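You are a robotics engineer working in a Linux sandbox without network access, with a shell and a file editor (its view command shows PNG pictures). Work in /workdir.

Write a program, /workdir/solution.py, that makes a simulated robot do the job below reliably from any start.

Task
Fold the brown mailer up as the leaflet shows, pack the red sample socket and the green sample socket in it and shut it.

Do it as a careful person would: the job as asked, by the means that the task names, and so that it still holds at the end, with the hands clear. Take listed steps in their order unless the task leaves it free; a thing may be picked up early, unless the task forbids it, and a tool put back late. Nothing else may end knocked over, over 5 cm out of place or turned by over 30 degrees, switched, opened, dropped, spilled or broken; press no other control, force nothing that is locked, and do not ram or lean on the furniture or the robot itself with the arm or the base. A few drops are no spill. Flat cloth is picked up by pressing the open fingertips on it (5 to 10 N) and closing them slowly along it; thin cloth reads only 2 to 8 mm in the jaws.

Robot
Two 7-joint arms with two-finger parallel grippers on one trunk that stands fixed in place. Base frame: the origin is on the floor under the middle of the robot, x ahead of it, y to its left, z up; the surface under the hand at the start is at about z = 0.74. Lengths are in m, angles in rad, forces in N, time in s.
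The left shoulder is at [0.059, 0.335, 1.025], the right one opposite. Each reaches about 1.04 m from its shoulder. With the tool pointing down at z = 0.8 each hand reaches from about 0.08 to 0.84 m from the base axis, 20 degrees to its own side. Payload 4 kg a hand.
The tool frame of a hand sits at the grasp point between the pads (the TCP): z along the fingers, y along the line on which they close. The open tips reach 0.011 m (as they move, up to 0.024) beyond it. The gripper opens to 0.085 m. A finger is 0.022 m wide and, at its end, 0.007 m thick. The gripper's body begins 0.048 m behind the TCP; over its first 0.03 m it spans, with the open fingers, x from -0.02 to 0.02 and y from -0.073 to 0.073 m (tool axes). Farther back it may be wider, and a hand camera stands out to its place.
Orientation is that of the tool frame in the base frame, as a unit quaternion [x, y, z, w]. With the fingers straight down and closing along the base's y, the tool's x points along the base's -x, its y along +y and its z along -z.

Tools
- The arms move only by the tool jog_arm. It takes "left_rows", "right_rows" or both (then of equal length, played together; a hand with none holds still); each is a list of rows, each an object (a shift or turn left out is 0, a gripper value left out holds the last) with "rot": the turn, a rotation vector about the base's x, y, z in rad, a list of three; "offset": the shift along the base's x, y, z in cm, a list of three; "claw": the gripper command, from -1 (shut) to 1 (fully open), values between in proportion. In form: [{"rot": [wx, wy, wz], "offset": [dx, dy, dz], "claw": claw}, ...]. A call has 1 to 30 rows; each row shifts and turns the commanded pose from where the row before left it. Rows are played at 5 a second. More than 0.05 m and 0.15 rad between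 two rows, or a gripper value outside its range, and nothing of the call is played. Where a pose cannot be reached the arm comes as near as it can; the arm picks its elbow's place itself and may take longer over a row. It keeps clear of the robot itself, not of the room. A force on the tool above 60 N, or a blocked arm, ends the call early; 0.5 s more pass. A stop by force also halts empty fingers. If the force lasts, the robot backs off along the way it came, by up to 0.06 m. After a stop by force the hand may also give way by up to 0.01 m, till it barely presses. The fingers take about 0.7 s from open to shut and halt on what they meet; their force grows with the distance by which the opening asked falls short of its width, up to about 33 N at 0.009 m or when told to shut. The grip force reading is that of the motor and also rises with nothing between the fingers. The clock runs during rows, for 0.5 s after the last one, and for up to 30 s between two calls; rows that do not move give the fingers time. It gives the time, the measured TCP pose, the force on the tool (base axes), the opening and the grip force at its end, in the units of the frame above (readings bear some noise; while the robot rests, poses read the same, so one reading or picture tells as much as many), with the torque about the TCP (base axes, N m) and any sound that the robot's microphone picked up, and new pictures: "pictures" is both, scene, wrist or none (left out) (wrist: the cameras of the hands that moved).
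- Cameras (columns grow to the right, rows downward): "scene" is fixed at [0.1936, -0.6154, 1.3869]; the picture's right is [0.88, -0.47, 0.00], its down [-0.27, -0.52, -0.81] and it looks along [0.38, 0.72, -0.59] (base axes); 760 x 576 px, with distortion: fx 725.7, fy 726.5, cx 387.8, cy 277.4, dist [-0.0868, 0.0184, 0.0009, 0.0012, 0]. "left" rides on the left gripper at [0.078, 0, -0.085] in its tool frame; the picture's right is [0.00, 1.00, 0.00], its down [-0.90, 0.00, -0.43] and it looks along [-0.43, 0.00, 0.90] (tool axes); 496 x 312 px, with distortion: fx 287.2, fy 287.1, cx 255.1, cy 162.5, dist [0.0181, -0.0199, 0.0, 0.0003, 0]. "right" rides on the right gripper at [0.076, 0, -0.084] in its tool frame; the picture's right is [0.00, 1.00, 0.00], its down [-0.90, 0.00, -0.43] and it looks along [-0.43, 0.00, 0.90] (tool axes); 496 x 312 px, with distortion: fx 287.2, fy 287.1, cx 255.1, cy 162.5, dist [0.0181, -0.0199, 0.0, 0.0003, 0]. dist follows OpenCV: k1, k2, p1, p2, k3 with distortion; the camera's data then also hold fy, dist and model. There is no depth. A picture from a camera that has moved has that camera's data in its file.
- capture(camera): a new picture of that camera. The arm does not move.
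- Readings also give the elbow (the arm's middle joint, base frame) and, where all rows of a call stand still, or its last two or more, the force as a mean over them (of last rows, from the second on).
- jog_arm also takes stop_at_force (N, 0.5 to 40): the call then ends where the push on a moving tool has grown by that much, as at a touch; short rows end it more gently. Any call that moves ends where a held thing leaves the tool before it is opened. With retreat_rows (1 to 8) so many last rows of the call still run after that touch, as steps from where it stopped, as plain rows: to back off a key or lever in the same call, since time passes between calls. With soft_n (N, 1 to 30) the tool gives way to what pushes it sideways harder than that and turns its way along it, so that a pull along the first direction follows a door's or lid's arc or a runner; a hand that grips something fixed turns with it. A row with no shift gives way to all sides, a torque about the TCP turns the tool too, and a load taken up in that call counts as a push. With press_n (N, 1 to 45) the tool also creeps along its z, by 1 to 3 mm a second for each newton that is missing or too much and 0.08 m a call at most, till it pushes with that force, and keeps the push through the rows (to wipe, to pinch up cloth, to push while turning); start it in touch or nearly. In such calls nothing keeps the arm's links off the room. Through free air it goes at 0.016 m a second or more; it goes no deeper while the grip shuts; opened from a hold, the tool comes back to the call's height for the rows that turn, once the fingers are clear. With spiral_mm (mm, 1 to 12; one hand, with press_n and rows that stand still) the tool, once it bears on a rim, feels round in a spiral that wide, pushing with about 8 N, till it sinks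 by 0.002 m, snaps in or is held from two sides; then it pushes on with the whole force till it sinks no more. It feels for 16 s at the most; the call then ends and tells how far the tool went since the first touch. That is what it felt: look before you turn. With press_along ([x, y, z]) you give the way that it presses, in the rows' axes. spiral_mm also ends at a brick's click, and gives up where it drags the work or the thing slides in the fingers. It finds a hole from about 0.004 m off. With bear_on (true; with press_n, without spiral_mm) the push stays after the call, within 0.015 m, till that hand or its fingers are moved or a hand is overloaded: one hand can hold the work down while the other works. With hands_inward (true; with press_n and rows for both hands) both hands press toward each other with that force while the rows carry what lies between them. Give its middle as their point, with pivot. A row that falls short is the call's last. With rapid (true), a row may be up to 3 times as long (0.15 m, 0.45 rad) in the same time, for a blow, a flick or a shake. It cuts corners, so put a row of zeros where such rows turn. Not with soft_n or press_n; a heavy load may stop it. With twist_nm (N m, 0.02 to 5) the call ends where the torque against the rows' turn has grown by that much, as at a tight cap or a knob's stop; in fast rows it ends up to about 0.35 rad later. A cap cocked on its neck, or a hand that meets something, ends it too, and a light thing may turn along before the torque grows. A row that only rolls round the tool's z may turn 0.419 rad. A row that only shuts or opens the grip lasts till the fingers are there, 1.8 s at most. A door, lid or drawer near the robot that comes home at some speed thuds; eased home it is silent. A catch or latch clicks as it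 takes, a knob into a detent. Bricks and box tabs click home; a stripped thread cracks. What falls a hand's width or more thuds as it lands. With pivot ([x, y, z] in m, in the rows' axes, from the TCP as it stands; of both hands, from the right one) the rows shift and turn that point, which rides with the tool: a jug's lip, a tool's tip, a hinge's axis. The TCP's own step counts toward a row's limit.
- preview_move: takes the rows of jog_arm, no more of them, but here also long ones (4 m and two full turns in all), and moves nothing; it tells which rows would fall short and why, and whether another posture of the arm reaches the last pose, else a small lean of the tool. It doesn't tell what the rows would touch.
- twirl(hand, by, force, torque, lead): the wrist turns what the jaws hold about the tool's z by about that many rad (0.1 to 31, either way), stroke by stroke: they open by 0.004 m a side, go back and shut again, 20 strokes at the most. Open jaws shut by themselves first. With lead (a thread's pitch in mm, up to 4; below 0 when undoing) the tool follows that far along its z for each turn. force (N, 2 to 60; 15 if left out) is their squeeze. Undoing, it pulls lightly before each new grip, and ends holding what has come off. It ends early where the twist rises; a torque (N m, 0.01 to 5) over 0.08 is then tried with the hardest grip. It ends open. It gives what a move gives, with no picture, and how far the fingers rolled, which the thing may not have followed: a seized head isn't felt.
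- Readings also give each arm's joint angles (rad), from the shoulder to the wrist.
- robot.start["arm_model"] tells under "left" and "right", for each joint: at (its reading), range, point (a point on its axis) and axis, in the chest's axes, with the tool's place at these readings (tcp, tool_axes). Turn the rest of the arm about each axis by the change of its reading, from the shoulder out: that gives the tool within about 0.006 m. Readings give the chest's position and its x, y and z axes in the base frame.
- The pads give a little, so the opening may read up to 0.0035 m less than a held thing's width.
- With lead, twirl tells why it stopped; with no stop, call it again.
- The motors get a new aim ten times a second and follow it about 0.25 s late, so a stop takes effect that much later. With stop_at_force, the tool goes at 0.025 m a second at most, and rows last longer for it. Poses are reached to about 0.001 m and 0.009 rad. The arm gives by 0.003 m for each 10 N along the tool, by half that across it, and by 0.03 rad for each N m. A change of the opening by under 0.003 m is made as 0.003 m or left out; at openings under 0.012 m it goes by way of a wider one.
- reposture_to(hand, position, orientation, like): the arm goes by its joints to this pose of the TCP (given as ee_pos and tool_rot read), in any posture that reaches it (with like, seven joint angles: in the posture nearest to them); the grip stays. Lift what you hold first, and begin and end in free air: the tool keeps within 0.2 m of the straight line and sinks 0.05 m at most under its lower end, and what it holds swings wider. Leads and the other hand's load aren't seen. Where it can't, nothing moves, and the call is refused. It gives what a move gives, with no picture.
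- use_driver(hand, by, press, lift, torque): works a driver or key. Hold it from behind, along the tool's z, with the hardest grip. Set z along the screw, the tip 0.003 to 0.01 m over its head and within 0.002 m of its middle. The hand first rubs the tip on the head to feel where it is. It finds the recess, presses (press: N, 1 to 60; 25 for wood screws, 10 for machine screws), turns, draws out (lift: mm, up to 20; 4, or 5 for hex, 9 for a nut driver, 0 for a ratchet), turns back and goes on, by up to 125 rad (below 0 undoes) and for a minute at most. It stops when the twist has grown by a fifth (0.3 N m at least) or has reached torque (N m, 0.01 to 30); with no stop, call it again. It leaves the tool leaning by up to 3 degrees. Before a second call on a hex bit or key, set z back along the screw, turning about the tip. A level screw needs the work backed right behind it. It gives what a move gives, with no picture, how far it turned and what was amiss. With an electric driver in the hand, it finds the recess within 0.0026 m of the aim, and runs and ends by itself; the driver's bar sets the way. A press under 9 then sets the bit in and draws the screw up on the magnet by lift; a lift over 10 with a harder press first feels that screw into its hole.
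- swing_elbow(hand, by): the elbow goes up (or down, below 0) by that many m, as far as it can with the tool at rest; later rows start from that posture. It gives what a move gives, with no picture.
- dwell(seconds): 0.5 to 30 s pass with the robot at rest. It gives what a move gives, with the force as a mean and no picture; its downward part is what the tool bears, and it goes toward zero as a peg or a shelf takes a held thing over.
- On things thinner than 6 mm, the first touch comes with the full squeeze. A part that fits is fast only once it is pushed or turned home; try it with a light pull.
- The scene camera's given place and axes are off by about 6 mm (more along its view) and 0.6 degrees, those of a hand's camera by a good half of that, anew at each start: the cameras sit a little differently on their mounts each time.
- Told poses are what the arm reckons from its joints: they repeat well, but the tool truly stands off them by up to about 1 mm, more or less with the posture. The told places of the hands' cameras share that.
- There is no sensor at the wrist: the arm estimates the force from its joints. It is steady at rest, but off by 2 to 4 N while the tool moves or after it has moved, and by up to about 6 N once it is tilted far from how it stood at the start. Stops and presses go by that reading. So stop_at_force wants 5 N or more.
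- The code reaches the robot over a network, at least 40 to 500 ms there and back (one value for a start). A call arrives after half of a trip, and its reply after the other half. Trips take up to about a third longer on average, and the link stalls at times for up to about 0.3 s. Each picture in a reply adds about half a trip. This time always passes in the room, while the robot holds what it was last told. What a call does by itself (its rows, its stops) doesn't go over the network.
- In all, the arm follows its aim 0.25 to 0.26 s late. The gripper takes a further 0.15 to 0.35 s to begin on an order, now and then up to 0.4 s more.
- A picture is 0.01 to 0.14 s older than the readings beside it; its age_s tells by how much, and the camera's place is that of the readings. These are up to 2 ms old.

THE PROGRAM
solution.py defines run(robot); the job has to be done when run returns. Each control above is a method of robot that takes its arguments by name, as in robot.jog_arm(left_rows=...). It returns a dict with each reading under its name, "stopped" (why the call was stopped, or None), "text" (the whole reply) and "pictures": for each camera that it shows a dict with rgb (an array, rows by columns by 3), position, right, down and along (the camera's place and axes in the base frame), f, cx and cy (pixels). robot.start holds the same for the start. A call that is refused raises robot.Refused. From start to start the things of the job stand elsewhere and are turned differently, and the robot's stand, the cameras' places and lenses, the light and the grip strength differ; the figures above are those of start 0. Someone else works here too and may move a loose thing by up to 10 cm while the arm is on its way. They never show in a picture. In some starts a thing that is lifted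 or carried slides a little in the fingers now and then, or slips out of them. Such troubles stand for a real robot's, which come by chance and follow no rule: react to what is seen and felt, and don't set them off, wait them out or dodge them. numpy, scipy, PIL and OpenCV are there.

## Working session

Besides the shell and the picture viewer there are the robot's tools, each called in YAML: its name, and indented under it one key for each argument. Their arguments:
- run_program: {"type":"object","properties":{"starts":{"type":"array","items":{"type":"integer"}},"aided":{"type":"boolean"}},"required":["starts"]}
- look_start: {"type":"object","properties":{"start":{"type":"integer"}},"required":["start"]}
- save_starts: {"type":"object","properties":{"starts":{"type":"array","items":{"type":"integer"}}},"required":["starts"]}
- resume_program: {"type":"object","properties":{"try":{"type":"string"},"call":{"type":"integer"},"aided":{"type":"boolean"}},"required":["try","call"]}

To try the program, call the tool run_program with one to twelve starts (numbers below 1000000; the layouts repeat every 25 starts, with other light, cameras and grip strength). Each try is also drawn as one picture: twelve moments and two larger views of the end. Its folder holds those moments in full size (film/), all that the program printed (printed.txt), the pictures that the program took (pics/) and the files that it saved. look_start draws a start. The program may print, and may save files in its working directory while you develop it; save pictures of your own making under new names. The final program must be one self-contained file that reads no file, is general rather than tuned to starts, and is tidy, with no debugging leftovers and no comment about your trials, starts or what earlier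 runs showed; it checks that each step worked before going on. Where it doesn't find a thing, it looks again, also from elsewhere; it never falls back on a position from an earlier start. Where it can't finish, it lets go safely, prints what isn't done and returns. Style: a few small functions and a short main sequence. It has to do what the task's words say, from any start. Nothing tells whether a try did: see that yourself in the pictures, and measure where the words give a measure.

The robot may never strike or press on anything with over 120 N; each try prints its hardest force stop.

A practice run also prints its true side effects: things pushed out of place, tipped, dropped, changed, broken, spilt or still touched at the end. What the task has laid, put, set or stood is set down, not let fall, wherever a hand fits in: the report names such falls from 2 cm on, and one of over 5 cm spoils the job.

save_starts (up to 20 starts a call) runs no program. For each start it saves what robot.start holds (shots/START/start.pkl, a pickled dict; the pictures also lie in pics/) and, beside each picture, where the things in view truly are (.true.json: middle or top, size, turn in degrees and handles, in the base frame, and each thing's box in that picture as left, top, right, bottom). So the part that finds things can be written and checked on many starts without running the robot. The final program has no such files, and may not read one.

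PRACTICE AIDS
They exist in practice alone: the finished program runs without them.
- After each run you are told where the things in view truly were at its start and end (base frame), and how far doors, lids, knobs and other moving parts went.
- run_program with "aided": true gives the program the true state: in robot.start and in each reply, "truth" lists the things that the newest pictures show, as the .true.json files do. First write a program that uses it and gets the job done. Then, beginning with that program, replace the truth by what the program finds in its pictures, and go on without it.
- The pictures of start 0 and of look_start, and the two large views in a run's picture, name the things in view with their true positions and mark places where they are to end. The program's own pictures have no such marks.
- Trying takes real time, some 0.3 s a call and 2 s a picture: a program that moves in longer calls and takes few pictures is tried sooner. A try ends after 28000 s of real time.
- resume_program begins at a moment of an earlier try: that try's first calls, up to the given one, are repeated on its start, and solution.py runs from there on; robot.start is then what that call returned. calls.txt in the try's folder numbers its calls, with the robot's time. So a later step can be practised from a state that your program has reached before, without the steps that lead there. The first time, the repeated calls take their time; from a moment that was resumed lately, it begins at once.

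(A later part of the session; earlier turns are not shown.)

```bash
cd /workdir; sed -n 420,760p solution.py
```

```text
        free = np.flatnonzero(spread)
        spread = np.r_[spread[free], 0.5, np.tile(np.repeat([3.0, 0.4], 3), 2) * (1 if calibrate else 1e-6)]
        values, change = np.array(values, float), np.zeros(len(spread))
        for reach in reaches:
            solids = self.shape.solids(values)
            points = np.vstack(solids)
            nudged = [np.vstack(self.shape.solids(values + 0.01 * unit)) for unit in np.eye(len(values))[free]]
            matrix, vector = np.diag(spread ** -2), -change * spread ** -2
            for view in self.views:
                chosen, normals, offsets = self.edges(view, solids, reach)
                mount = self.mounts[view.side]
                here = view.project(points[chosen], mount)
                moved = [view.project(other[chosen], mount) for other in nudged] + [here + 0.01 * normals]
                moved += [view.project(points[chosen], mount + 0.01 * unit) if side == view.side else here
                          for side in NAME for unit in np.eye(6)]
                slopes = ((np.array(moved) - here) * normals).sum(axis=2) / 0.01
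                offsets = offsets - change[len(free)]
                weights = 1 / (1 + (offsets * 5 / reach) ** 2) / (reach / 3) ** 2
                matrix += slopes * weights @ slopes.T
                vector += slopes @ (weights * offsets)
            step = np.linalg.solve(matrix, vector)
            change += step
            values[free] += step[:len(free)]
            for side, part in zip(NAME, step[-12:].reshape(2, 6)):
                self.mounts[side] = self.mounts[side] + part
        return values

    def misfit(self, values):
        """The share of the silhouette that the colour contradicts, slivers aside."""
        wrong, area = 0, 1
        for view, mask in zip(self.views, self.masks(values)):
            tone, valid = self.colour(view, mask)
            differs = np.where(mask, ~binary_fill_holes(tone > 0.5), tone > 0.5) & valid
            wrong += cv2.morphologyEx(differs & cv2.dilate(mask, np.ones((25, 25))), cv2.MORPH_OPEN, np.ones((4, 4))).sum()
            area += (mask & valid).sum()
        return wrong / area if area > 300 else 1.0


def card(view, mask):
    """Card is warmer in colour than the table. The two levels are read inside and around the silhouette, if there is one."""
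    low, high = np.percentile(view.warmth[view.plain], [20, 95])
    if mask is not None:
        inside = (cv2.erode(np.uint8(mask), np.ones((7, 7))) > 0) & view.plain
        around = (cv2.dilate(np.uint8(mask), np.ones((41, 41))) > cv2.dilate(np.uint8(mask), np.ones((7, 7)))) & view.plain
        if min(inside.sum(), around.sum()) > 300:
            low = np.median(view.warmth[around])
            high = max(np.percentile(view.warmth[inside], 35), low + 0.2)
    return np.clip((view.warmth - (low + high) / 2) / (high - low) * 1.4 + 0.5, 0, 1), view.plain


def varied(values, name, angles):
    """The mailer's values with one crease at each of these angles."""
    return [np.where(np.arange(len(values)) == Mailer.index[name], angle, values) for angle in angles]


def search(fit, values, reach_x, reach_y):
    """The best place on a grid around these values."""
    return fit.best([values + np.r_[x, y, yaw, np.zeros(len(values) - 3)] for yaw in range(-45, 46, 15)
                     for x in np.linspace(-reach_x, reach_x, reach_x // 14)
                     for y in np.linspace(-reach_y, reach_y, reach_y // 14)])


def follow(fit, values, expected):
    """Fits the mailer after a step that should have brought some creases to the expected angles."""
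    values, spread = values.copy(), np.r_[30, 30, 15, np.full(len(values) - 3, 3.0)]
    for name, angle in expected.items():
        values[Mailer.index[name]], spread[Mailer.index[name]] = angle, 12
    best = fit.refine(values, spread)
    for names, afar in ((expected, False), (Mailer.panels, False), (Mailer.panels, True), (Mailer.panels, False)):
        misfit = fit.misfit(best)
        if misfit < (0.002 if names is expected else 0.01):
            break
        trial = search(fit, values, 126, 126) if afar else best
        for name in names:
            trial = fit.best(varied(trial, name, range(0, 91, 10)), trial, 0.5)
        trial = fit.refine(trial, spread * (1 if names is expected else 3))
        if fit.misfit(trial) < misfit - 0.002:
            best = trial
    return best


def pale(view):
    """Tells where a view shows something paler than the table, such as a socket's body."""
    return np.clip((np.median(view.warmth[view.plain]) - view.warmth - 0.1) * 10 + 0.5, 0, 1)


def tint(colour, with_body=False):
    """Tells where a view shows a socket's red or green."""
    def tone(view, mask=None):
        level = view.tints[colour] - np.percentile(view.tints[colour][view.clear], 65)
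        level = (level - {"red": 0.33, "green": 0.25}[colour]) * 4 + 0.5
        return np.clip(level, pale(view) if with_body else 0, 1), view.clear
    return tone


def spot(views, mounts, colour, near=Z, within=0):
    """Where the largest full, round patch of this colour and of a socket's size lies, or None.

    Within some distance of a place, the narrow patch of a lying socket also counts, by the pale body beside it."""
    found = []
    for view in views:
        tone, valid = tint(colour)(view)
        depth = cv2.distanceTransform(np.uint8(binary_fill_holes(tone > 0.5) & valid), cv2.DIST_L2, 5)
        for row, column in np.argwhere((depth == cv2.dilate(depth, np.ones((31, 31)))) & (depth > 5)):
            point, distance = view.on_level(column, row, TABLE + 48, mounts[view.side])
            scale = distance / view.lens[0, 0]
            radius = depth[row, column] * scale
            away = np.hypot(np.arange(tone.shape[0])[:, None] - row, np.arange(tone.shape[1]) - column) * scale
            if not 5 < radius < 32 or distance > 700 or tone[away <= radius].mean() < 0.85:
                continue
            if radius > 15:
                found.append((radius, *point))
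            elif np.linalg.norm((point - near)[:2]) < within:
                found.append((pale(view)[valid & (away < 45)].mean(), *point))
    return np.array(max(found)[1:]) if found else None


class Eyes:
    """Keeps track of the mailer and finds the sockets, with the hands' cameras."""

    def __init__(self, hands):
        self.hands = hands
        self.mounts = {}
        self.views = []
        self.left_at = {}
        self.angles = dict.fromkeys(Mailer.panels, 0.0)

    def view(self, side):
        picture = self.hands.robot.capture(camera=NAME[side])["pictures"][NAME[side]]
        return View(side, picture, *self.hands.measured(side), self.hands.opening(side))

    def look(self, x, y, lean_y, turns):
        """Takes a picture with each hand from high above this place."""
        for _ in range(2):
            tips = {side: self.hands.tip(side) for side in NAME}
            with suppress(Failed):
                self.hands.move({side: [at(y=max(tip[1], 150), z=max(tip[2], 130)),
                                        at(x, y, 250, turns[side], 0, lean_y, OPEN), at()] for side, tip in tips.items()})
                break
            self.hands.back_off()
        return [self.view(side) for side in NAME]

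    def survey(self):
        """Looks at the mailer from the front and from the back."""
        turns = {side: (10, -165) if self.hands.tip(side)[3] > -75 else (-165, 10) for side in NAME}
        self.views = [view for i in range(2) for view in self.look(-10, 150, 20, {side: turns[side][i] for side in NAME})]
        return Fit(Mailer(), self.views, card, self.mounts)

    def adopt(self, values):
        self.hands.place = values[:3]
        self.angles = dict(zip(Mailer.panels, values[3:]))

    def find_mailer(self):
        """Finds the flat mailer and uses its outline to tell how the cameras sit on their mounts."""
        flat = np.zeros(len(Mailer.panels))
        spread = np.r_[50, 50, 20, flat]
        for place in ((410, 50), (450, -100), (450, 200), (560, 50)):
            self.mounts = {side: np.zeros(6) for side in NAME}
            self.adopt(np.r_[place, 0, flat])
            fit = self.survey()
            values = fit.refine(search(fit, np.r_[place, 0, flat], 154, 210), spread)
            if fit.misfit(values) < 0.15:
                self.adopt(values)
                fit.views = fit.views + self.survey().views
                values = fit.refine(fit.refine(values, spread), spread, True, (9, 6, 6, 4, 4, 4, 3, 3))
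                if fit.misfit(values) < 0.02:
                    return self.adopt(values)
        raise Failed("the flat mailer is not to be seen")

    def check(self, expected):
        """Finds the mailer anew; tells whether these creases have about the angles expected of them."""
        values = np.r_[self.hands.place, list(self.angles.values())]
        self.adopt(follow(self.survey(), values, expected))
        return all(self.angles[name] > 0.8 * angle for name, angle in expected.items())

    def find_socket(self, colour):
        """Where a socket stands, from the last survey or else from new pictures around the mailer."""
        point = spot(self.views, self.mounts, colour)
        for x, y, lean_y, turn in ((100, 230, 0, -165), (60, 260, 0, 10), (-60, 300, -10, -165), (180, 150, 20, -165)):
            if point is None:
                self.views = self.views + self.look(x, y, lean_y, dict.fromkeys(NAME, turn))
                self.hands.move(dict.fromkeys(NAME, [at(-10, 150, lean_y=20)]))
                point = spot(self.views, self.mounts, colour)
        if point is None and colour in self.left_at:
            point = spot(self.views, self.mounts, colour, self.left_at[colour], 250)
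        if point is None:
            raise Failed(f"the {colour} socket is not to be seen")
        return point

    def sight(self, side, colour):
        """The x, y and yaw of a socket below a hand, or None, and whether it stands upright."""
        views, spread = [self.view(side)], np.r_[10, 10, 20]
        point = spot(views, self.mounts, colour, self.hands.measured(side)[0], 55)
        if point is None:
            return None, False
        fit = Fit(SOCKET_TOP, views, tint(colour), self.mounts)
        values = fit.best([np.r_[point[:2], yaw] for yaw in range(0, 360, 15)], scale=0.5)
        values = fit.refine(values, spread, reaches=(14, 9, 6, 6))
        values = fit.best([fit.refine(values + [0, 0, yaw], spread, reaches=(6, 4, 4)) for yaw in range(0, 360, 90)], scale=1)
        if fit.misfit(values) < 0.2:
            return values, True
        fit = Fit(FALLEN_SOCKET, views, tint(colour, True), self.mounts)
        values = fit.best([np.r_[point[:2] + [x + 22 * cos(yaw), y + 22 * sin(yaw)], yaw]
                           for yaw in range(0, 360, 15) for x in (-8, 0, 8) for y in (-8, 0, 8)], scale=0.5)
        values = fit.refine(values, spread, reaches=(9, 6, 6))
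        return values if fit.misfit(values) < 0.4 else None, False

    def still_there(self, side, colour, socket):
        return Fit(SOCKET_TOP, [self.view(side)], tint(colour), self.mounts).misfit(socket) < 0.25


# ---------------------------------------------------------------- folding


HALF_X, HALF_Y = 54.0, 93.3


class Crease:
    """A panel that points along `flat` from a point on its crease and folds toward `toward`."""

    def __init__(self, point, flat, toward):
        self.point, self.flat, self.toward = np.array(point, float), flat, toward

    def along(self, angle):
        return self.flat * cos(angle) + self.toward * sin(angle)

    def face(self, angle, reach, turn, lean_x, lean_y, step=14):
        """The fingertips against the panel's outside."""
        normal = self.along(angle - 90)
        return against(self.point + reach * self.along(angle) + 1.5 * normal, normal, turn, lean_x, lean_y, 0, step)

    def edge(self, angle, reach, squeeze, turn, under=2.0, lean_y=0, step=14):
        """The fingers' side against the panel's cut edge, their tips by `under` below it."""
        corner = self.point + reach * self.along(angle) - squeeze * self.along(angle / 2) - under * Z
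        return against(corner, self.flat, turn, 0, lean_y, step=step)


def between(angle, table):
    """Reads the rows {angle: values} of a table at any angle."""
    return [np.interp(angle, list(table), column) for column in zip(*table.values())]


def hold(hands, side, x, y, turn, lean_x, lean_y, gap=0, force=30, aside=0):
    """Sets the fingertips on the flat card and presses on it. They come down `aside` from there along x."""
    x, y, z = against(np.array([x, y, 3.0]), Z, turn, lean_x, lean_y, gap)[:3]
    hands.move({side: [at(turn=turn, lean_x=lean_x, lean_y=lean_y, gap=gap), at(x + aside, y, z + 120)]})
    hands.move({side: [at(z=z + 45), at(x, z=z + 8, step=20), at(z=z - 0.3 * force, step=8)]})
    hands.bear_down(side, force)


LIFT_OFF = [at(z=18, step=10), at(z=120)]
LEAVE_FLOOR = [at(z=14, step=10), at(-30, z=48, step=20), at(z=120)]


def above(waypoint):
    return [at(None, None, None, *waypoint[3:7]), at(*waypoint[:2], 150), at(z=waypoint[2] + 10)]


def pry_up(hands, side, crease, reach, angle, turn, squeeze):
    """Drags a flat panel up by its cut edge and lets it spring back to a slant."""
    hands.move({side: [at(z=-6, step=6), at(*crease.edge(0, reach, squeeze, turn)[:2], -6, step=5)]})
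    hands.move({side: [crease.edge(a, reach, squeeze, turn, step=step)
                       for a, step in ((3, 2), (8, 4), (angle / 2, 7), (angle, 9))]})
    hands.move({side: [crease.edge(angle * 0.6, reach, -3, turn), crease.edge(angle * 0.25, reach, -10, turn),
                       crease.edge(0, reach, -10, turn, under=0)]})


def room(sockets, place, middle, half):
    """How near the sockets come to a rectangle on the mailer, if that lay at this place (x, y, yaw)."""
    offsets = spin(-place[2]).apply(np.array(sockets) - [*place[:2], 0])[:, :2]
    return np.linalg.norm(np.maximum(np.abs(offsets - middle) - half, 0), axis=1).min()


def wrist_span(side, place, wrist):
    """How far a wrist over the mailer would be from its shoulder, if the mailer lay at this place."""
    mirror = np.array([1, side, 1])
    return np.linalg.norm([*place[:2], TABLE] + spin(place[2]).apply(wrist * mirror) - SHOULDER * mirror)


def root_trouble(sockets, side, place):
    """How hard it is for a hand to get at the root of its wing, past the sockets."""
    span = wrist_span(side, place, (235, 104, 334))
    return 3 * max(0, 38 - room(sockets, place, (235, side * 104), (20, 40))) + max(0, span - 700) + span / 100


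def flat_place(sockets, start):
    """The nearest place for the flat mailer that leaves the fingers room at its front edge and at a wing's root."""
    def cost(place):
        swept = sum(max(0, min(36, room(sockets, start, *part)) - room(sockets, place, *part))
                    for part in (((0, 0), (55, 239)), ((49, 0), (172, 142)), ((259, 0), (31, 78))))
        too_near = max(0, 205 + 123 * cos(place[2]) - place[0])
        way = np.linalg.norm(place - start)
        return min(root_trouble(sockets, side, place) for side in NAME) + 5 * (swept + too_near) + way / 4 + 10 * (way > 0)

    return min((start + [x, y, 0] for x in range(-48, 49, 8) for y in range(-48, 49, 8)), key=cost)


def drag_flat(hands, side, place):
    """Presses on the flat mailer's floor and drags it to another place."""
    hold(hands, side, 0, 0, 0, 0, 0, OPEN, 15)
    hands.place = place
    hands.move({side: [at(0, 0, step=6), at()]})
    hands.move({side: LIFT_OFF})


def fold_front_wall(hands, side, angle, harder):
    """Drags the front wall up from the angle it has and presses it far over the floor, so that it springs back to upright."""
    wall = Crease((-HALF_X, 25, 1.5), -X, Z)
    drag = {12: (2, 13, 0), 16: (7, 15, 0), 30: (6, 20, 5), 50: (3, 20, 10), 85: (1, 14, 10)}

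    def edge(angle):
        squeeze, under, lean_y = between(angle, drag)
        return wall.edge(angle, 69, squeeze, -180, under, lean_y, step=8)

    hold(hands, -side, 28, 25, 0, 22, 22, force=37)
    hands.move({side: above(wall.edge(0, 74, 0, -180))})
    if angle < 12:
        pry_up(hands, side, wall, 69, 42, -180, 15 + harder)
    hands.move({side: [edge(a) for a in (12, 16, 23, 30, 40, 50, 65, 85)]})
    over = [wall.face(a, reach, -180, 0, 10) for a, reach in ((90, 57), (115, 59), (128, 63), (140, 68))]
    hands.move({side: over[1:] + [at(0, z=34 - harder * (angle > 70), step=6)]})
    hands.wait(5)
    hands.move({side: over[::-1] + [at(-90, z=58), at(z=120)]})
    hands.move({-side: LIFT_OFF})


def raise_back_wall(hands, side, harder):
    """Drags the back wall and the lid up by the root of a wing."""
    wall = Crease((HALF_X, 106, 1.5), X, Z)
    drag = {0: (6, 3, 0), 8: (6, 8, 0), 25: (4, 9, 15), 45: (2, 11, 28), 65: (0, 16, 30), 95: (0, 20, 30)}

    def edge(angle, slack=0):
        squeeze, under, lean_y = between(angle, drag)
        return wall.edge(angle, 160, squeeze - slack, -160, under, lean_y)

    hands.move({side: above(wall.edge(0, 169, 0, -160))})
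    hold(hands, -side, -10, -10, -180, -10, 0, OPEN, 35)
    pry_up(hands, side, wall, 160, 30, -160, 10 + harder)
    hands.move({side: [edge(a) for a in (0, 3, 8, 16, 25, 35, 45, 55, 70, 83, 95)]})
    hands.wait(2)
    hands.move({side: [edge(70), edge(55), edge(40, 10), at(y=180, z=230)]})
```

```bash
cd /workdir; sed -n 760,1082p solution.py
```

```text
    hands.move({side: [edge(70), edge(55), edge(40, 10), at(y=180, z=230)]})
    hands.move({-side: LIFT_OFF})


def crease_back_wall(hands, side, harder):
    """Swings the lid over, slides down it and presses the back wall far over the floor."""
    wall = Crease((HALF_X, 10, 1.5), X, Z)
    swing = [wall.face(a, 218, -160, 0, 10, step=25) for a in (105, 120, 135, 147)]
    slide = [wall.face(a, reach, -160, 5, 10, step=20) for a, reach in ((145, 140), (140, 66))]
    hands.move({side: [at(250, 130, 230, -160, 0, 10, 0), at(y=10)]})
    hold(hands, -side, 0, 200, -170, 0, 14)
    hands.move({side: [wall.edge(a, 236, 0, -160, 20, 10) for a in (42, 55, 70, 90)] + swing + slide})
    hands.move({side: [wall.face(156 + harder, 66, -160, 5, 10, step=6)]})
    hands.wait(6)
    hands.move({side: (swing + slide)[::-1] + [wall.face(a, 218, -160, 0, 10, step=25) for a in (92, 75)]
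                + [at(130, 200, 240)]})
    hands.move({-side: LIFT_OFF})


def hold_floor(hands, side):
    """Presses on the floor between the raised walls, which the hand's sides keep from falling inward."""
    hold(hands, side, -6, 46, 90, 0, 11, aside=-24)


def fold_ears(hands, side):
    back, front = Crease((58, 90, 0), Y, -X), Crease((-55, 90, 0), Y, X)
    rear = {0: (49, -8, 47), 55: (46, -12, 46), 100: (18, -10, 38), 145: (16, -16, 35)}
    if hands.span(side, -63, 252) < 275:
        rear.update({55: (46, -8, 50), 100: (22, -4, 52), 145: (20, -6, 52)})
    fore = {0: (38, 5, 10), 55: (38, 5, 30), 100: (16, 6, 38), 145: (14, 8, 38)}

    def push(ear, angle, table):
        height, lean_x, lean_y = between(angle, table)
        return ear.face(angle, 41, -180, lean_x, lean_y) + np.r_[0, 0, height, np.zeros(5)]

    hands.move({side: [at(-5, 210, 200, -180, 0, 20, 0), at(88, 185, 150, -180, 3, 47)]})
    hold_floor(hands, -side)
    hands.move({side: [at(z=90), at(88, 133, 50), at(48, 133, 49, lean_x=-8, step=10)]})
    hands.move({side: [push(back, a, rear) for a in np.linspace(45, 146, 8)]})
    hands.wait(5)
    hands.move({side: [push(back, a, rear) for a in (120, 95, 70)] + [at(y=165, z=40)]})
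    hands.move({side: [at(-88, 165, 40, lean_x=5, lean_y=10), at(-88, 124, 38)]})
    hands.move({side: [push(front, a, fore) for a in np.linspace(0, 146, 10)]})
    hands.wait(5)
    hands.move({side: [push(front, a, fore) for a in (120, 95, 70)] + [at(y=150, z=40), at(-5, 210, 150)]})
    hands.move({-side: LEAVE_FLOOR})


def finger(which, y, z, lean_y, gap, step=12, x=-19):
    """The waypoint that puts the gripping edge of the outer (1) or inner (-1) fingertip at y, z across a side wall."""
    return at(x, y - which * gap / 2 * cos(lean_y), z + which * gap / 2 * sin(lean_y), -180, 0, lean_y, gap, step)


def raise_side_wall(hands, side, harder):
    """Drags the side flap up by its cut edge, first its end alone, and lets it spring back to a slant."""
    def edge(hinge, angle, squeeze, under, lean_y=6, step=14):
        reach = 236.5 - hinge - squeeze
        y, z = hinge + reach * cos(angle) - under * sin(lean_y), 1.5 + reach * sin(angle) - under * cos(lean_y)
        return finger(1, y, z, lean_y, OPEN, step, -3)

    hands.move({side: above(edge(168, 0, -9, 0))})
    hold_floor(hands, -side)
    hands.move({side: [edge(168, 0, -9, 6.5, step=6), edge(168, 0, 5 + harder, 6.5, step=5)]})
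    hands.move({side: [edge(168, a, 6 + harder, 2, step=step) for a, step in ((6, 2), (20, 4), (42, 6))]})
    hands.move({side: [edge(168, 25, -4, 2), edge(168, 10, -10, 2), edge(168, 0, -10, 0)]})
    hands.move({side: [edge(HALF_Y, 0, 4, 1, 6, 5)]})
    hands.move({side: [edge(HALF_Y, 10, 5, 14, 10, 5), edge(HALF_Y, 22, 4, 20, 22, 8), edge(HALF_Y, 35, 3, 22, 35)]
                + [edge(HALF_Y, a, 2, 22, 40) for a in (50, 65, 80)]})
    hands.wait(2)
    hands.move({side: [edge(HALF_Y, 65, 0, 22, 40), edge(HALF_Y, 50, 0, 22, 40), edge(HALF_Y, 35, -15, 10, 35),
                       at(y=200, z=165)]})
    hands.move({-side: LEAVE_FLOOR})


def roll_side_wall(hands, side, angles):
    """One finger rolls the inner wall over while the other keeps the outer wall upright."""
    outer, top, inner = np.cumsum([angles[name, side] for name in ("outer", "top", "inner")])
    y, z = [69, 7, 67] @ np.array([(cos(a), sin(a)) for a in (outer, top, inner)]) + [HALF_Y, 0]
    if inner > 120:
        hands.move({side: [finger(1, 200, 130, 40, 70, 40), finger(1, 200, 30, 40, 70, 30), finger(1, 135, 42, 40, 70, 10),
                           finger(1, 100, 48, 40, 64, 8), finger(1, 97, 44, 30, 58, 8)]})
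    else:
        hands.move({side: [finger(-1, y + 25, 165, 25, 10, 40), finger(-1, y + 25, z - 20, 25, 10, 30),
                           finger(-1, y - 10, z - 15, 30, 15, 20), finger(-1, min(y - 10, 150), 105, 40, 40, 20),
                           finger(-1, 95, 112, 40, 64, 20)]})
        hands.move({side: [finger(-1, 68, 106, 40, 64, 8), finger(-1, 49, 89, 40, 64, 8), finger(1, 97, 44, 30, 58, 8)]})
    hands.wait(2)


def pinch_side_wall(hands, side):
    """Pinches the inner wall down over the ears, then takes it lower and draws it down until its tabs catch."""
    hands.move({side: [finger(1, *row, 8) for row in ((97, 44, 30, 58), (97, 40, 28, 44), (97, 35, 19, 37),
                                                      (97, 24, 7, 34), (97, 17, 0, 33))]})
    hands.move({side: [finger(1, *row, 8) for row in ((96, 18, 0, 26), (96, 20, 0, 19), (95, 21, 0, 13), (93, 20, 0, 3))]
                + [at(), at()]})
    if hands.opening(side) < 13:
        hands.grip(side, 22)
        hands.move({side: [at(z=14, step=5)]})
        hands.grip(side, 0)
        hands.move({side: [at(z=5, step=2)]})
        hands.wait(2)
    hands.grip(side, max(28, hands.opening(side) + 12))
    hands.move({side: [at(z=45, step=10), at(z=110)]})


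def seat_side_wall(hands, side, depth):
    """Presses on the wall's top to drive its tabs into their slots."""
    hands.move({side: [at(-15, 89, 110, -180, 0, 0)]})
    hands.grip(side, 0)
    hands.move({side: [at(z=80), at(z=depth, step=4)]})
    hands.wait(1.5)
    hands.move({side: [at(z=80, step=10), at(z=120)]})


def lid_grip(back, lid, gap=0, away=0, step=10):
    """The waypoint of a grip on the lid's upper corner, with the back wall and the lid at these angles."""
    wall, tilt = Crease((HALF_X, 55, 1.5), X, Z), 90 - back - lid
    tip = wall.point + 69 * wall.along(back) + (65 + 0.7 * away) * wall.along(back + lid) + away * Y
    return at(*tip, 0.47 * tilt - 90, 0.73 * tilt, 50, gap, step)


def square_walls(hands, side, angles):
    """Sets the front and back walls upright, or else their ears would stand too high under the side wall's top.

    The other hand keeps hold of the lid, which must not lean forward over the rising side wall."""
    back, lid = angles["back"], angles["lid"]
    hands.move({-side: [at(y=190, z=240), lid_grip(back, lid, 50, 115, 42), lid_grip(back, lid, 50, 3.5, 25)],
                side: [at(-88, 52, 150, -180, 0, 0, 0), at(z=58, step=25)]})
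    if not 1 < hands.grip(-side, 0) < 6:
        raise Failed("the lid is not in the fingers")
    hands.move({side: [at(-65, step=8)], -side: [lid_grip(87, 0.5)]})
    if lid > 2:
        hands.move({-side: [lid_grip(90, -8), lid_grip(91, -20), at()]})
        hands.move({-side: [lid_grip(87, 0.5)]})
    hands.move({side: [at(-77, step=3), at(z=130)]})


def lock_side_wall(hands, side, angles):
    square_walls(hands, side, angles)
    roll_side_wall(hands, side, angles)
    pinch_side_wall(hands, side)
    seat_side_wall(hands, side, 62)
    hands.grip(-side, 30)
    hands.move({-side: [lid_grip(87, 0.5, 30, 115, 30)]})


# ---------------------------------------------------------------- shutting

LID = Crease((HALF_X, 0, 70.5), Z, -X)


def hold_front(hands, side):
    hands.move({side: [at(-62, 170, 150, 90, 0, 0, 30), at(z=105), at(y=10), at(z=66, step=20), at(-57, z=36, step=14),
                       at(gap=18), at(-54.5)]})
    if not 1 < hands.grip(side, 0) < 6:
        raise Failed("the front wall is not in the fingers")
    hands.move({side: [at(z=33)]})


def let_front_go(hands, side):
    hands.move({side: [at(z=36)]})
    hands.grip(side, 28)
    hands.move({side: [at(-58, z=80), at(-64, z=100), at(y=170, gap=0)]})


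def best_place(sockets, start):
    """The nearest place for the half-folded mailer where both arms can lean beside it and no socket is in the way."""
    def cost(place):
        cramped = sum(max(0, 300 - wrist_span(side, place, wrist))
                      for side in NAME for wrist in ((0, 370, 285), (-63, 252, 285)))
        askew = max(0, abs(place[2] - place[1] / 15) - 8)
        aside = max(0, abs(place[1]) - 115)
        return cramped + 2 * askew + 2 * aside + np.abs(place - start) @ [0.05, 0.3, 0.2] + 10 * np.any(place != start)

    def clear(place):
        return all(room(sockets, start + (place - start) * part, (0, 0), (55, 240)) > 52 for part in (0.5, 0.75, 1))

    places = [np.r_[start[0] + x, y, start[2] + yaw] for x in range(0, 141, 10) for yaw in range(-36, 37, 3)
              for y in np.linspace(start[1], np.clip(start[1], -115, 115), 3)]
    return min([start, *filter(clear, places)], key=cost)


def slide_box(hands, side, place):
    """Takes the mailer by its front wall and slides it to another place."""
    hold_front(hands, side)
    hands.move({side: [at(z=36)]})
    hands.place = place
    hands.move({side: [at(-54.5, 10, 36, 90, 0, 0, step=10)]})
    let_front_go(hands, side)


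def fold_flap(hands, side):
    """Takes the tuck flap by its side and rolls it over, not too far: its spring is what keeps the lid shut."""
    flap = Crease((55.5, 0, 175.5), Z, -X)

    def grip(angle, y, gap, step=12):
        x, _, z = flap.point + 29 * flap.along(angle)
        return at(x, y, z, 90 - angle, 0, 90, gap, step)

    hold_front(hands, -side)
    hands.move({side: [at(55, 150, 270, 90, 0, 60, 34)]})
    hands.raise_elbow(side)
    hands.move({side: [at(y=105, lean_y=90), grip(0, 105, 34, 25), grip(0, 52, 34, 25)]})
    hands.raise_elbow(side)
    hands.grip(side, 0)
    hands.move({side: [grip(a, 52, 0) for a in np.linspace(0, 96, 13)]})
    hands.move({side: [grip(a, 52, 0) for a in np.linspace(96, 48, 7)]})
    hands.grip(side, 30)
    hands.move({side: [at(y=110), at(y=150, z=260, lean_y=60)]})
    let_front_go(hands, -side)


def fold_wing(hands, side):
    """Sweeps a wing round and pinches it against the lid, so that it springs back to a right angle."""
    def tip(x, y, gap, step=14):
        return at(x + gap / 2, y, 128, -90, 0, 68, gap, step)

    hold_front(hands, -side)
    hands.move({side: [at(50, 190, 180, -90, 0, 68, 70), tip(75, 170, 70, 40), tip(75, 122, 70, 30)]})
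    hands.move({side: [tip(60, 120, 70), tip(40, 110, 70), tip(24, 92, 70), tip(20, 74, 70),
                       tip(20, 60, 60), tip(26, 48, 40)]})
    hands.move({side: [tip(40, 46, 18), tip(46, 46, 10)]})
    hands.wait(1)
    hands.move({side: [tip(30, 46, 40), tip(15, 60, 60), tip(10, 100, 70), at(y=170)]})
    let_front_go(hands, -side)


def lid_fork(angle, bend, reach, lean, gap=None):
    """One fingertip on the flap and one on the lid, with the lid and the flap bent so far."""
    flap = Crease(LID.point + 105 * LID.along(angle), Z, -X)
    front = flap.point + reach * flap.along(angle + bend) + 1.5 * flap.along(angle + bend - 90)
    across, normal = X * cos(lean) - Z * sin(lean), LID.along(angle - 90)
    gap = gap or (1.5 + (LID.point - front) @ normal) / (across @ normal)
    x, _, z = front + across * gap / 2
    return at(x, 10, z, -90, lean, 0, gap, 12)


def shut_lid(hands, side):
    """Bends the flap in with one finger while the other brings the lid down."""
    hands.move({side: [at(55, 170, 240, -90, 0, 0, 70)],
                -side: [at(-5, 190, 200, 90, 0, 28, 70), at(y=110, z=100), at(y=95, z=82), at(z=58, step=7)]})
    hands.move({side: [at(y=10)] + [lid_fork(*row) for row in ((0, 46, 50, 0, 70), (0, 68, 50, 0, 70),
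                                                                (0, 90, 50, 0, 64), (3, 116, 49, 0))]})
    hands.move({side: [lid_fork(*row) for row in ((20, 116, 48, 0), (35, 117, 47, -5), (48, 117, 46, -10),
                                                   (54, 117, 44, -15), (61, 116, 40, -15))]})
    hands.move({side: [lid_fork(68, 113, 32, -15)]})
    hands.move({side: [at(-40, z=86, lean_x=-3, gap=OPEN, step=6)]})
    hands.move({side: [at(-46, z=74, step=5), at(-48, z=62, step=4)]})
    hands.wait(5)
    hands.move({side: [at(z=80, step=6), at(z=140)]})
    hands.move({-side: [at(z=85, step=10), at(y=170, z=150)]})


# ---------------------------------------------------------------- packing

COLOURS = ("red", "green")
SLOT_Y = 36.0
GRIP_Z, HOVER_Z, CARRY_Z, LOOK_Z = 30.0, 72.0, 125.0, 200.0


def grip_pose(hands, side, socket, crosswise):
    """The way to take a socket, across its width or else its length, that keeps the hand's camera clear of the lid."""
    x, y, _ = hands.local(np.r_[socket[:2], TABLE], side)
    turn = (side * (socket[2] - hands.yaw) + 90 * crosswise + 210) % 180 - 210

    def cost(pose):
        camera = pose[:2] + 105 * np.array([cos(pose[3]), sin(pose[3])])
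        room = np.linalg.norm(np.maximum(np.abs(camera - [70, 0]) - [25, 142], 0))
        strain = np.linalg.norm(hands.within_reach(side, pose) - pose) + 10 * max(0, abs(pose[3] + 30) - 158)
        return max(0, 55 - room) + strain + abs(pose[3] - hands.tip(side)[3]) / 15

    return min((np.r_[x, y, GRIP_Z + 8 * crosswise, t, 8 * cos(t), 8 * sin(t), 70] for t in (turn, turn + 180)), key=cost)


def straddle_socket(hands, eyes, side, colour):
    """Comes down over a socket in stages and looks again at each, until it stands between the fingers.

    Tells whether it has an upright socket by its hinge, because something beside the socket was in the way."""
    pose, height, crosswise = np.r_[hands.local(eyes.find_socket(colour), side), -165, 0, 0, OPEN], LOOK_Z, False
    for _ in range(12):
        hands.move({side: [at(z=max(hands.tip(side)[2], height)), at(*pose[:2], height, *pose[3:]), at()]})
        socket, upright = eyes.sight(side, colour)
        if socket is None and height == LOOK_Z:
            break
        if socket is None:
            height = LOOK_Z
            continue
        aim, pose = pose, grip_pose(hands, side, socket, crosswise)
        if height != LOOK_Z and not upright:
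            height = LOOK_Z
        elif upright and (height == LOOK_Z or np.linalg.norm((pose - aim)[:4]) > 15):
            height = CARRY_Z
        elif height == CARRY_Z:
            height = HOVER_Z
        else:
            blocked = hands.move({side: [at(*pose[:2], height - 5, *pose[3:]), at(*pose), at()]}, stop_at_force=8)
            stayed = not upright or eyes.still_there(side, colour, socket)
            if stayed and not blocked:
                return crosswise and upright
            height, crosswise = LOOK_Z, stayed != crosswise
    raise Failed(f"the fingers did not get round the {colour} socket")


def holding(hands, side):
    return 44 < hands.opening(side) < 68


def carry(hands, side, path, **options):
    """Moves a socket and makes sure that it is still in the fingers."""
    touched = hands.move({side: path}, carrying=True, **options)
    if not holding(hands, side):
        raise Failed("the socket is not in the fingers")
    return touched


def pack_socket(hands, eyes, colour, slot):
    """Sets a socket down in the box's left or right half, or beside the box to take it anew if it would not fit."""
    side = LEFT if hands.local(eyes.find_socket(colour))[1] > 0 else RIGHT
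    by_hinge = straddle_socket(hands, eyes, side, colour)
    x, y, _, turn, lean_x, lean_y, _ = hands.tip(side)
    lean = max(lean_x * cos(turn) + lean_y * sin(turn), 4)
    beside = at(-5, 215, step=30)
    hands.grip(side, 36)
```

View /workdir/runs/069_start318/film.png

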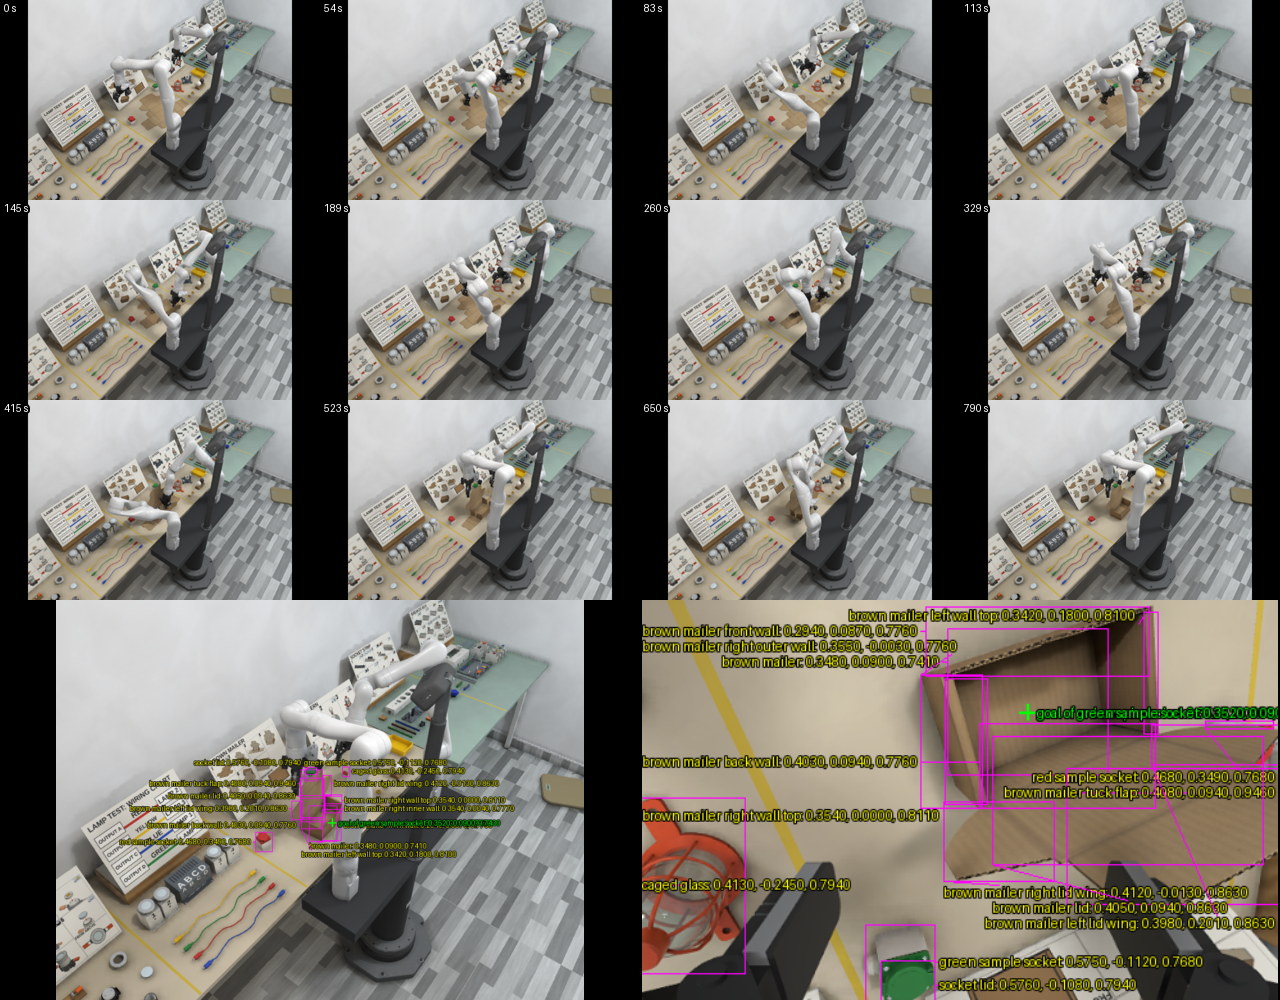

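```bash
cd /workdir; cat dev/mk.sh; echo ----; cat dev/final.sh; echo ----; ls dev; echo ----
```

```text
#!/bin/bash
# mk.sh 'statements' [RUN CALL] -> solution.py (development build); RUN CALL restores the state saved at that call
cd /workdir
R=""
if [ -n "$2" ]; then R=$(python3 -c "
import pickle
d=[d for d in pickle.load(open('runs/$2/data.pkl','rb')) if d['call']<=$3][-1]; s=d['state']
print('restore(h,e,',([float(v) for v in s[0]],float(s[1]),{k:float(v) for k,v in s[2].items()},{k:v.tolist() for k,v in s[3].items()},{k:float(v) for k,v in s[4].items()}),',$3)')"); fi
{ cat dev/core.py dev/eyes.py dev/steps.py dev/pack.py dev/main.py dev/dbg.py dev/dev.py dev/e.py; cat <<F
def stages(h,e,a=0,b=9):
    for f in list(STAGES.values())[a:b]: f(h,e)
def run(robot):
    h=Hands(Spy(robot)); e=Eyes(h)
    $R
    try: exec('''$1''',dict(globals(),h=h,e=e)); say('DONE t=%.0f'%h.state['clock'])
    except (Failed,robot.Refused) as x: say('FAILED',x)
    except Exception:
        import traceback; say('FAILED',traceback.format_exc())
    finally: pickle.dump(DATA,open('data.pkl','wb'))
F
} > solution.py
python3 -m py_compile solution.py
----
#!/bin/bash
cd /workdir; cat dev/core.py dev/eyes.py dev/steps.py dev/pack.py dev/main.py > solution.py; python3 -m py_compile solution.py; python3 -m pyflakes solution.py 2>&1 | head; wc -l solution.py; awk 'length>130' solution.py | wc -l
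----
cam.py
core.py
core_v2.py
dbg.py
dev.py
e.py
e1.py
e2.py
e3.py
e4.py
eyes.py
final.sh
fl.sh
kin.py
lay.py
lay2.py
lay3.py
lf.sh
lg.sh
lib0.py
loc.py
locks.py
main.py
map.py
mk.sh
mkformed.py
off.py
off2.py
pack.py
seg.sh
sheet.py
sim.py
steps.py
steps_v1.py
steps_v2.py
sum.sh
x.py
----
```

```bash
cd /workdir; cat > solution.py <<'EOF'
def run(robot):
    print(robot.start["text"][:2500])
EOF
sed -n 1,60p dev/dbg.py; grep -n "jog_arm" runs/069_start320/calls.txt | wc -l; awk '{print $1,$2,$4}' runs/069_start320/calls.txt | sed -n 255,330p | tr '\n' ';'
```

```text
# ---- development only ----
import pickle
np.set_printoptions(suppress=True, precision=1, linewidth=200)
LOG = open('log.txt', 'w'); KEEP = []; FILM = []; NCALL = [0]; VIEW = [(200, 30)]
def say(*a): print(*a, file=LOG, flush=True)
def truth(h, name):
    for t in h.state.get('truth', []):
        if t['name'] == name: return t
def true_frame(h):
    t = truth(h, 'brown mailer')
    if t: h.origin[:2] = np.array(t['centre'][:2]) * 1000; h.yaw = (t['yaw'] + 180) % 180 - 90
def short(n): return n.replace('left ', 'L').replace('right ', 'R').replace(' wall', '').replace('lid wing','wing').replace('front ear','fe').replace('back ear','be').replace('tuck ','').replace(' ', '')
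def show(h, tag, sides=(), snap=False):
    t = f"#{NCALL[0]} {tag} t={h.state['clock']:.0f}"
    for s in sides:
        t += f" {NAME[s][0]}({','.join('%.0f' % v for v in h.tip(s)[:3])}) F({','.join('%.0f' % v for v in h.force(s))})"
        if 'sim' not in globals(): t += ' j%.0f,%.0f,%.0f' % tuple(np.degrees(h.state[NAME[s] + '_joint angles'])[[2, 5, 6]]) + ' e%.0f' % (100 * h.state[NAME[s] + '_elbow'][2])
        if abs(h.opening(s) - h.gap[s]) > 2: t += f" o{h.opening(s):.1f}"
    for x in sorted(h.state.get('truth', []), key=lambda x: x['name']):
        n = x['name']
        if n == 'brown mailer':
            d = spin(-h.yaw).apply(np.array(x['centre']) * 1000 - h.origin)
            t += f" M({d[0]:.0f},{d[1]:.0f},{d[2]:.0f}|{(x['yaw'] + 180 - h.yaw) % 180 - 90:.0f},{x['tilt']})"
        elif n.startswith('brown mailer') and 'now' in x and abs(x['now'] - LAST.get(n, 0)) > 1.9:
            t += f" {short(n[13:])}={x['now']:.0f}"; LAST[n] = x['now']
    extra = [l for l in h.state['text'].split('\n') if l and not l.startswith(('clock', 'stops so far', 'left_', 'right_', 'chest', 'left joints', 'right joints'))]
    t += ' ' + ' | '.join(extra)[:200]
    if 'sim' in globals():
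        t += ' ' + h.robot.contacts()
        if snap: FILM.append(h.robot.draw(*VIEW[0])); cv2.putText(FILM[-1], tag, (4, 16), 0, .5, (0, 0, 255), 1)
    say(t)
LAST = {}
_move, _wait, _note = Hands.move, Hands.wait, Hands.note
def note(h, reply):
    NCALL[0] += 1; _note(h, reply)

def move(h, paths, **k):
    import sys; f = sys._getframe(1)
    try: return _move(h, paths, **k)
    finally: show(h, f'{f.f_code.co_name[5:13]}', paths, True)
def wait(h, s): _wait(h, s); show(h, 'wait')
Hands.move, Hands.wait, Hands.note = move, wait, note
279
255 642.1 capture;256 643.8 jog_arm;257 644.0 capture;258 645.5 jog_arm;259 645.7 capture;260 647.7 jog_arm;261 647.9 capture;262 652.0 jog_arm;263 652.2 capture;264 653.9 jog_arm;265 654.2 capture;266 656.8 jog_arm;267 657.0 capture;268 658.7 jog_arm;269 659.6 jog_arm;270 661.3 jog_arm;271 663.9 jog_arm;272 665.0 jog_arm;273 670.9 jog_arm;274 672.4 jog_arm;275 674.1 jog_arm;276 678.0 jog_arm;277 678.2 capture;278 678.6 capture;279 684.6 jog_arm;280 684.8 capture;281 685.2 capture;282 687.6 jog_arm;283 687.8 capture;284 689.7 jog_arm;285 689.9 capture;286 691.6 jog_arm;287 691.8 capture;288 694.7 jog_arm;289 694.9 capture;290 696.5 jog_arm;291 697.4 jog_arm;292 699.4 jog_arm;293 700.5 jog_arm;294 703.6 jog_arm;295 707.4 jog_arm;296 710.0 jog_arm;297 711.3 jog_arm;298 713.8 jog_arm;299 716.4 jog_arm;300 716.6 capture;301 716.9 capture;302 722.9 jog_arm;303 723.1 capture;304 723.5 capture;305 730.8 jog_arm;306 731.0 capture;307 731.3 capture;308 733.0 jog_arm;309 735.3 jog_arm;310 735.5 capture;311 739.4 jog_arm;312 739.6 capture;313 741.3 jog_arm;314 741.5 capture;315 744.3 jog_arm;316 744.6 capture;317 746.2 jog_arm;318 747.1 jog_arm;319 749.1 jog_arm;320 751.0 jog_arm;321 756.3 jog_arm;322 759.4 jog_arm;323 761.9 jog_arm;324 763.2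 jog_arm;325 765.0 jog_arm;326 767.5 jog_arm;327 767.7 capture;328 768.0 capture;329 774.1 jog_arm;330 774.3 capture;
```

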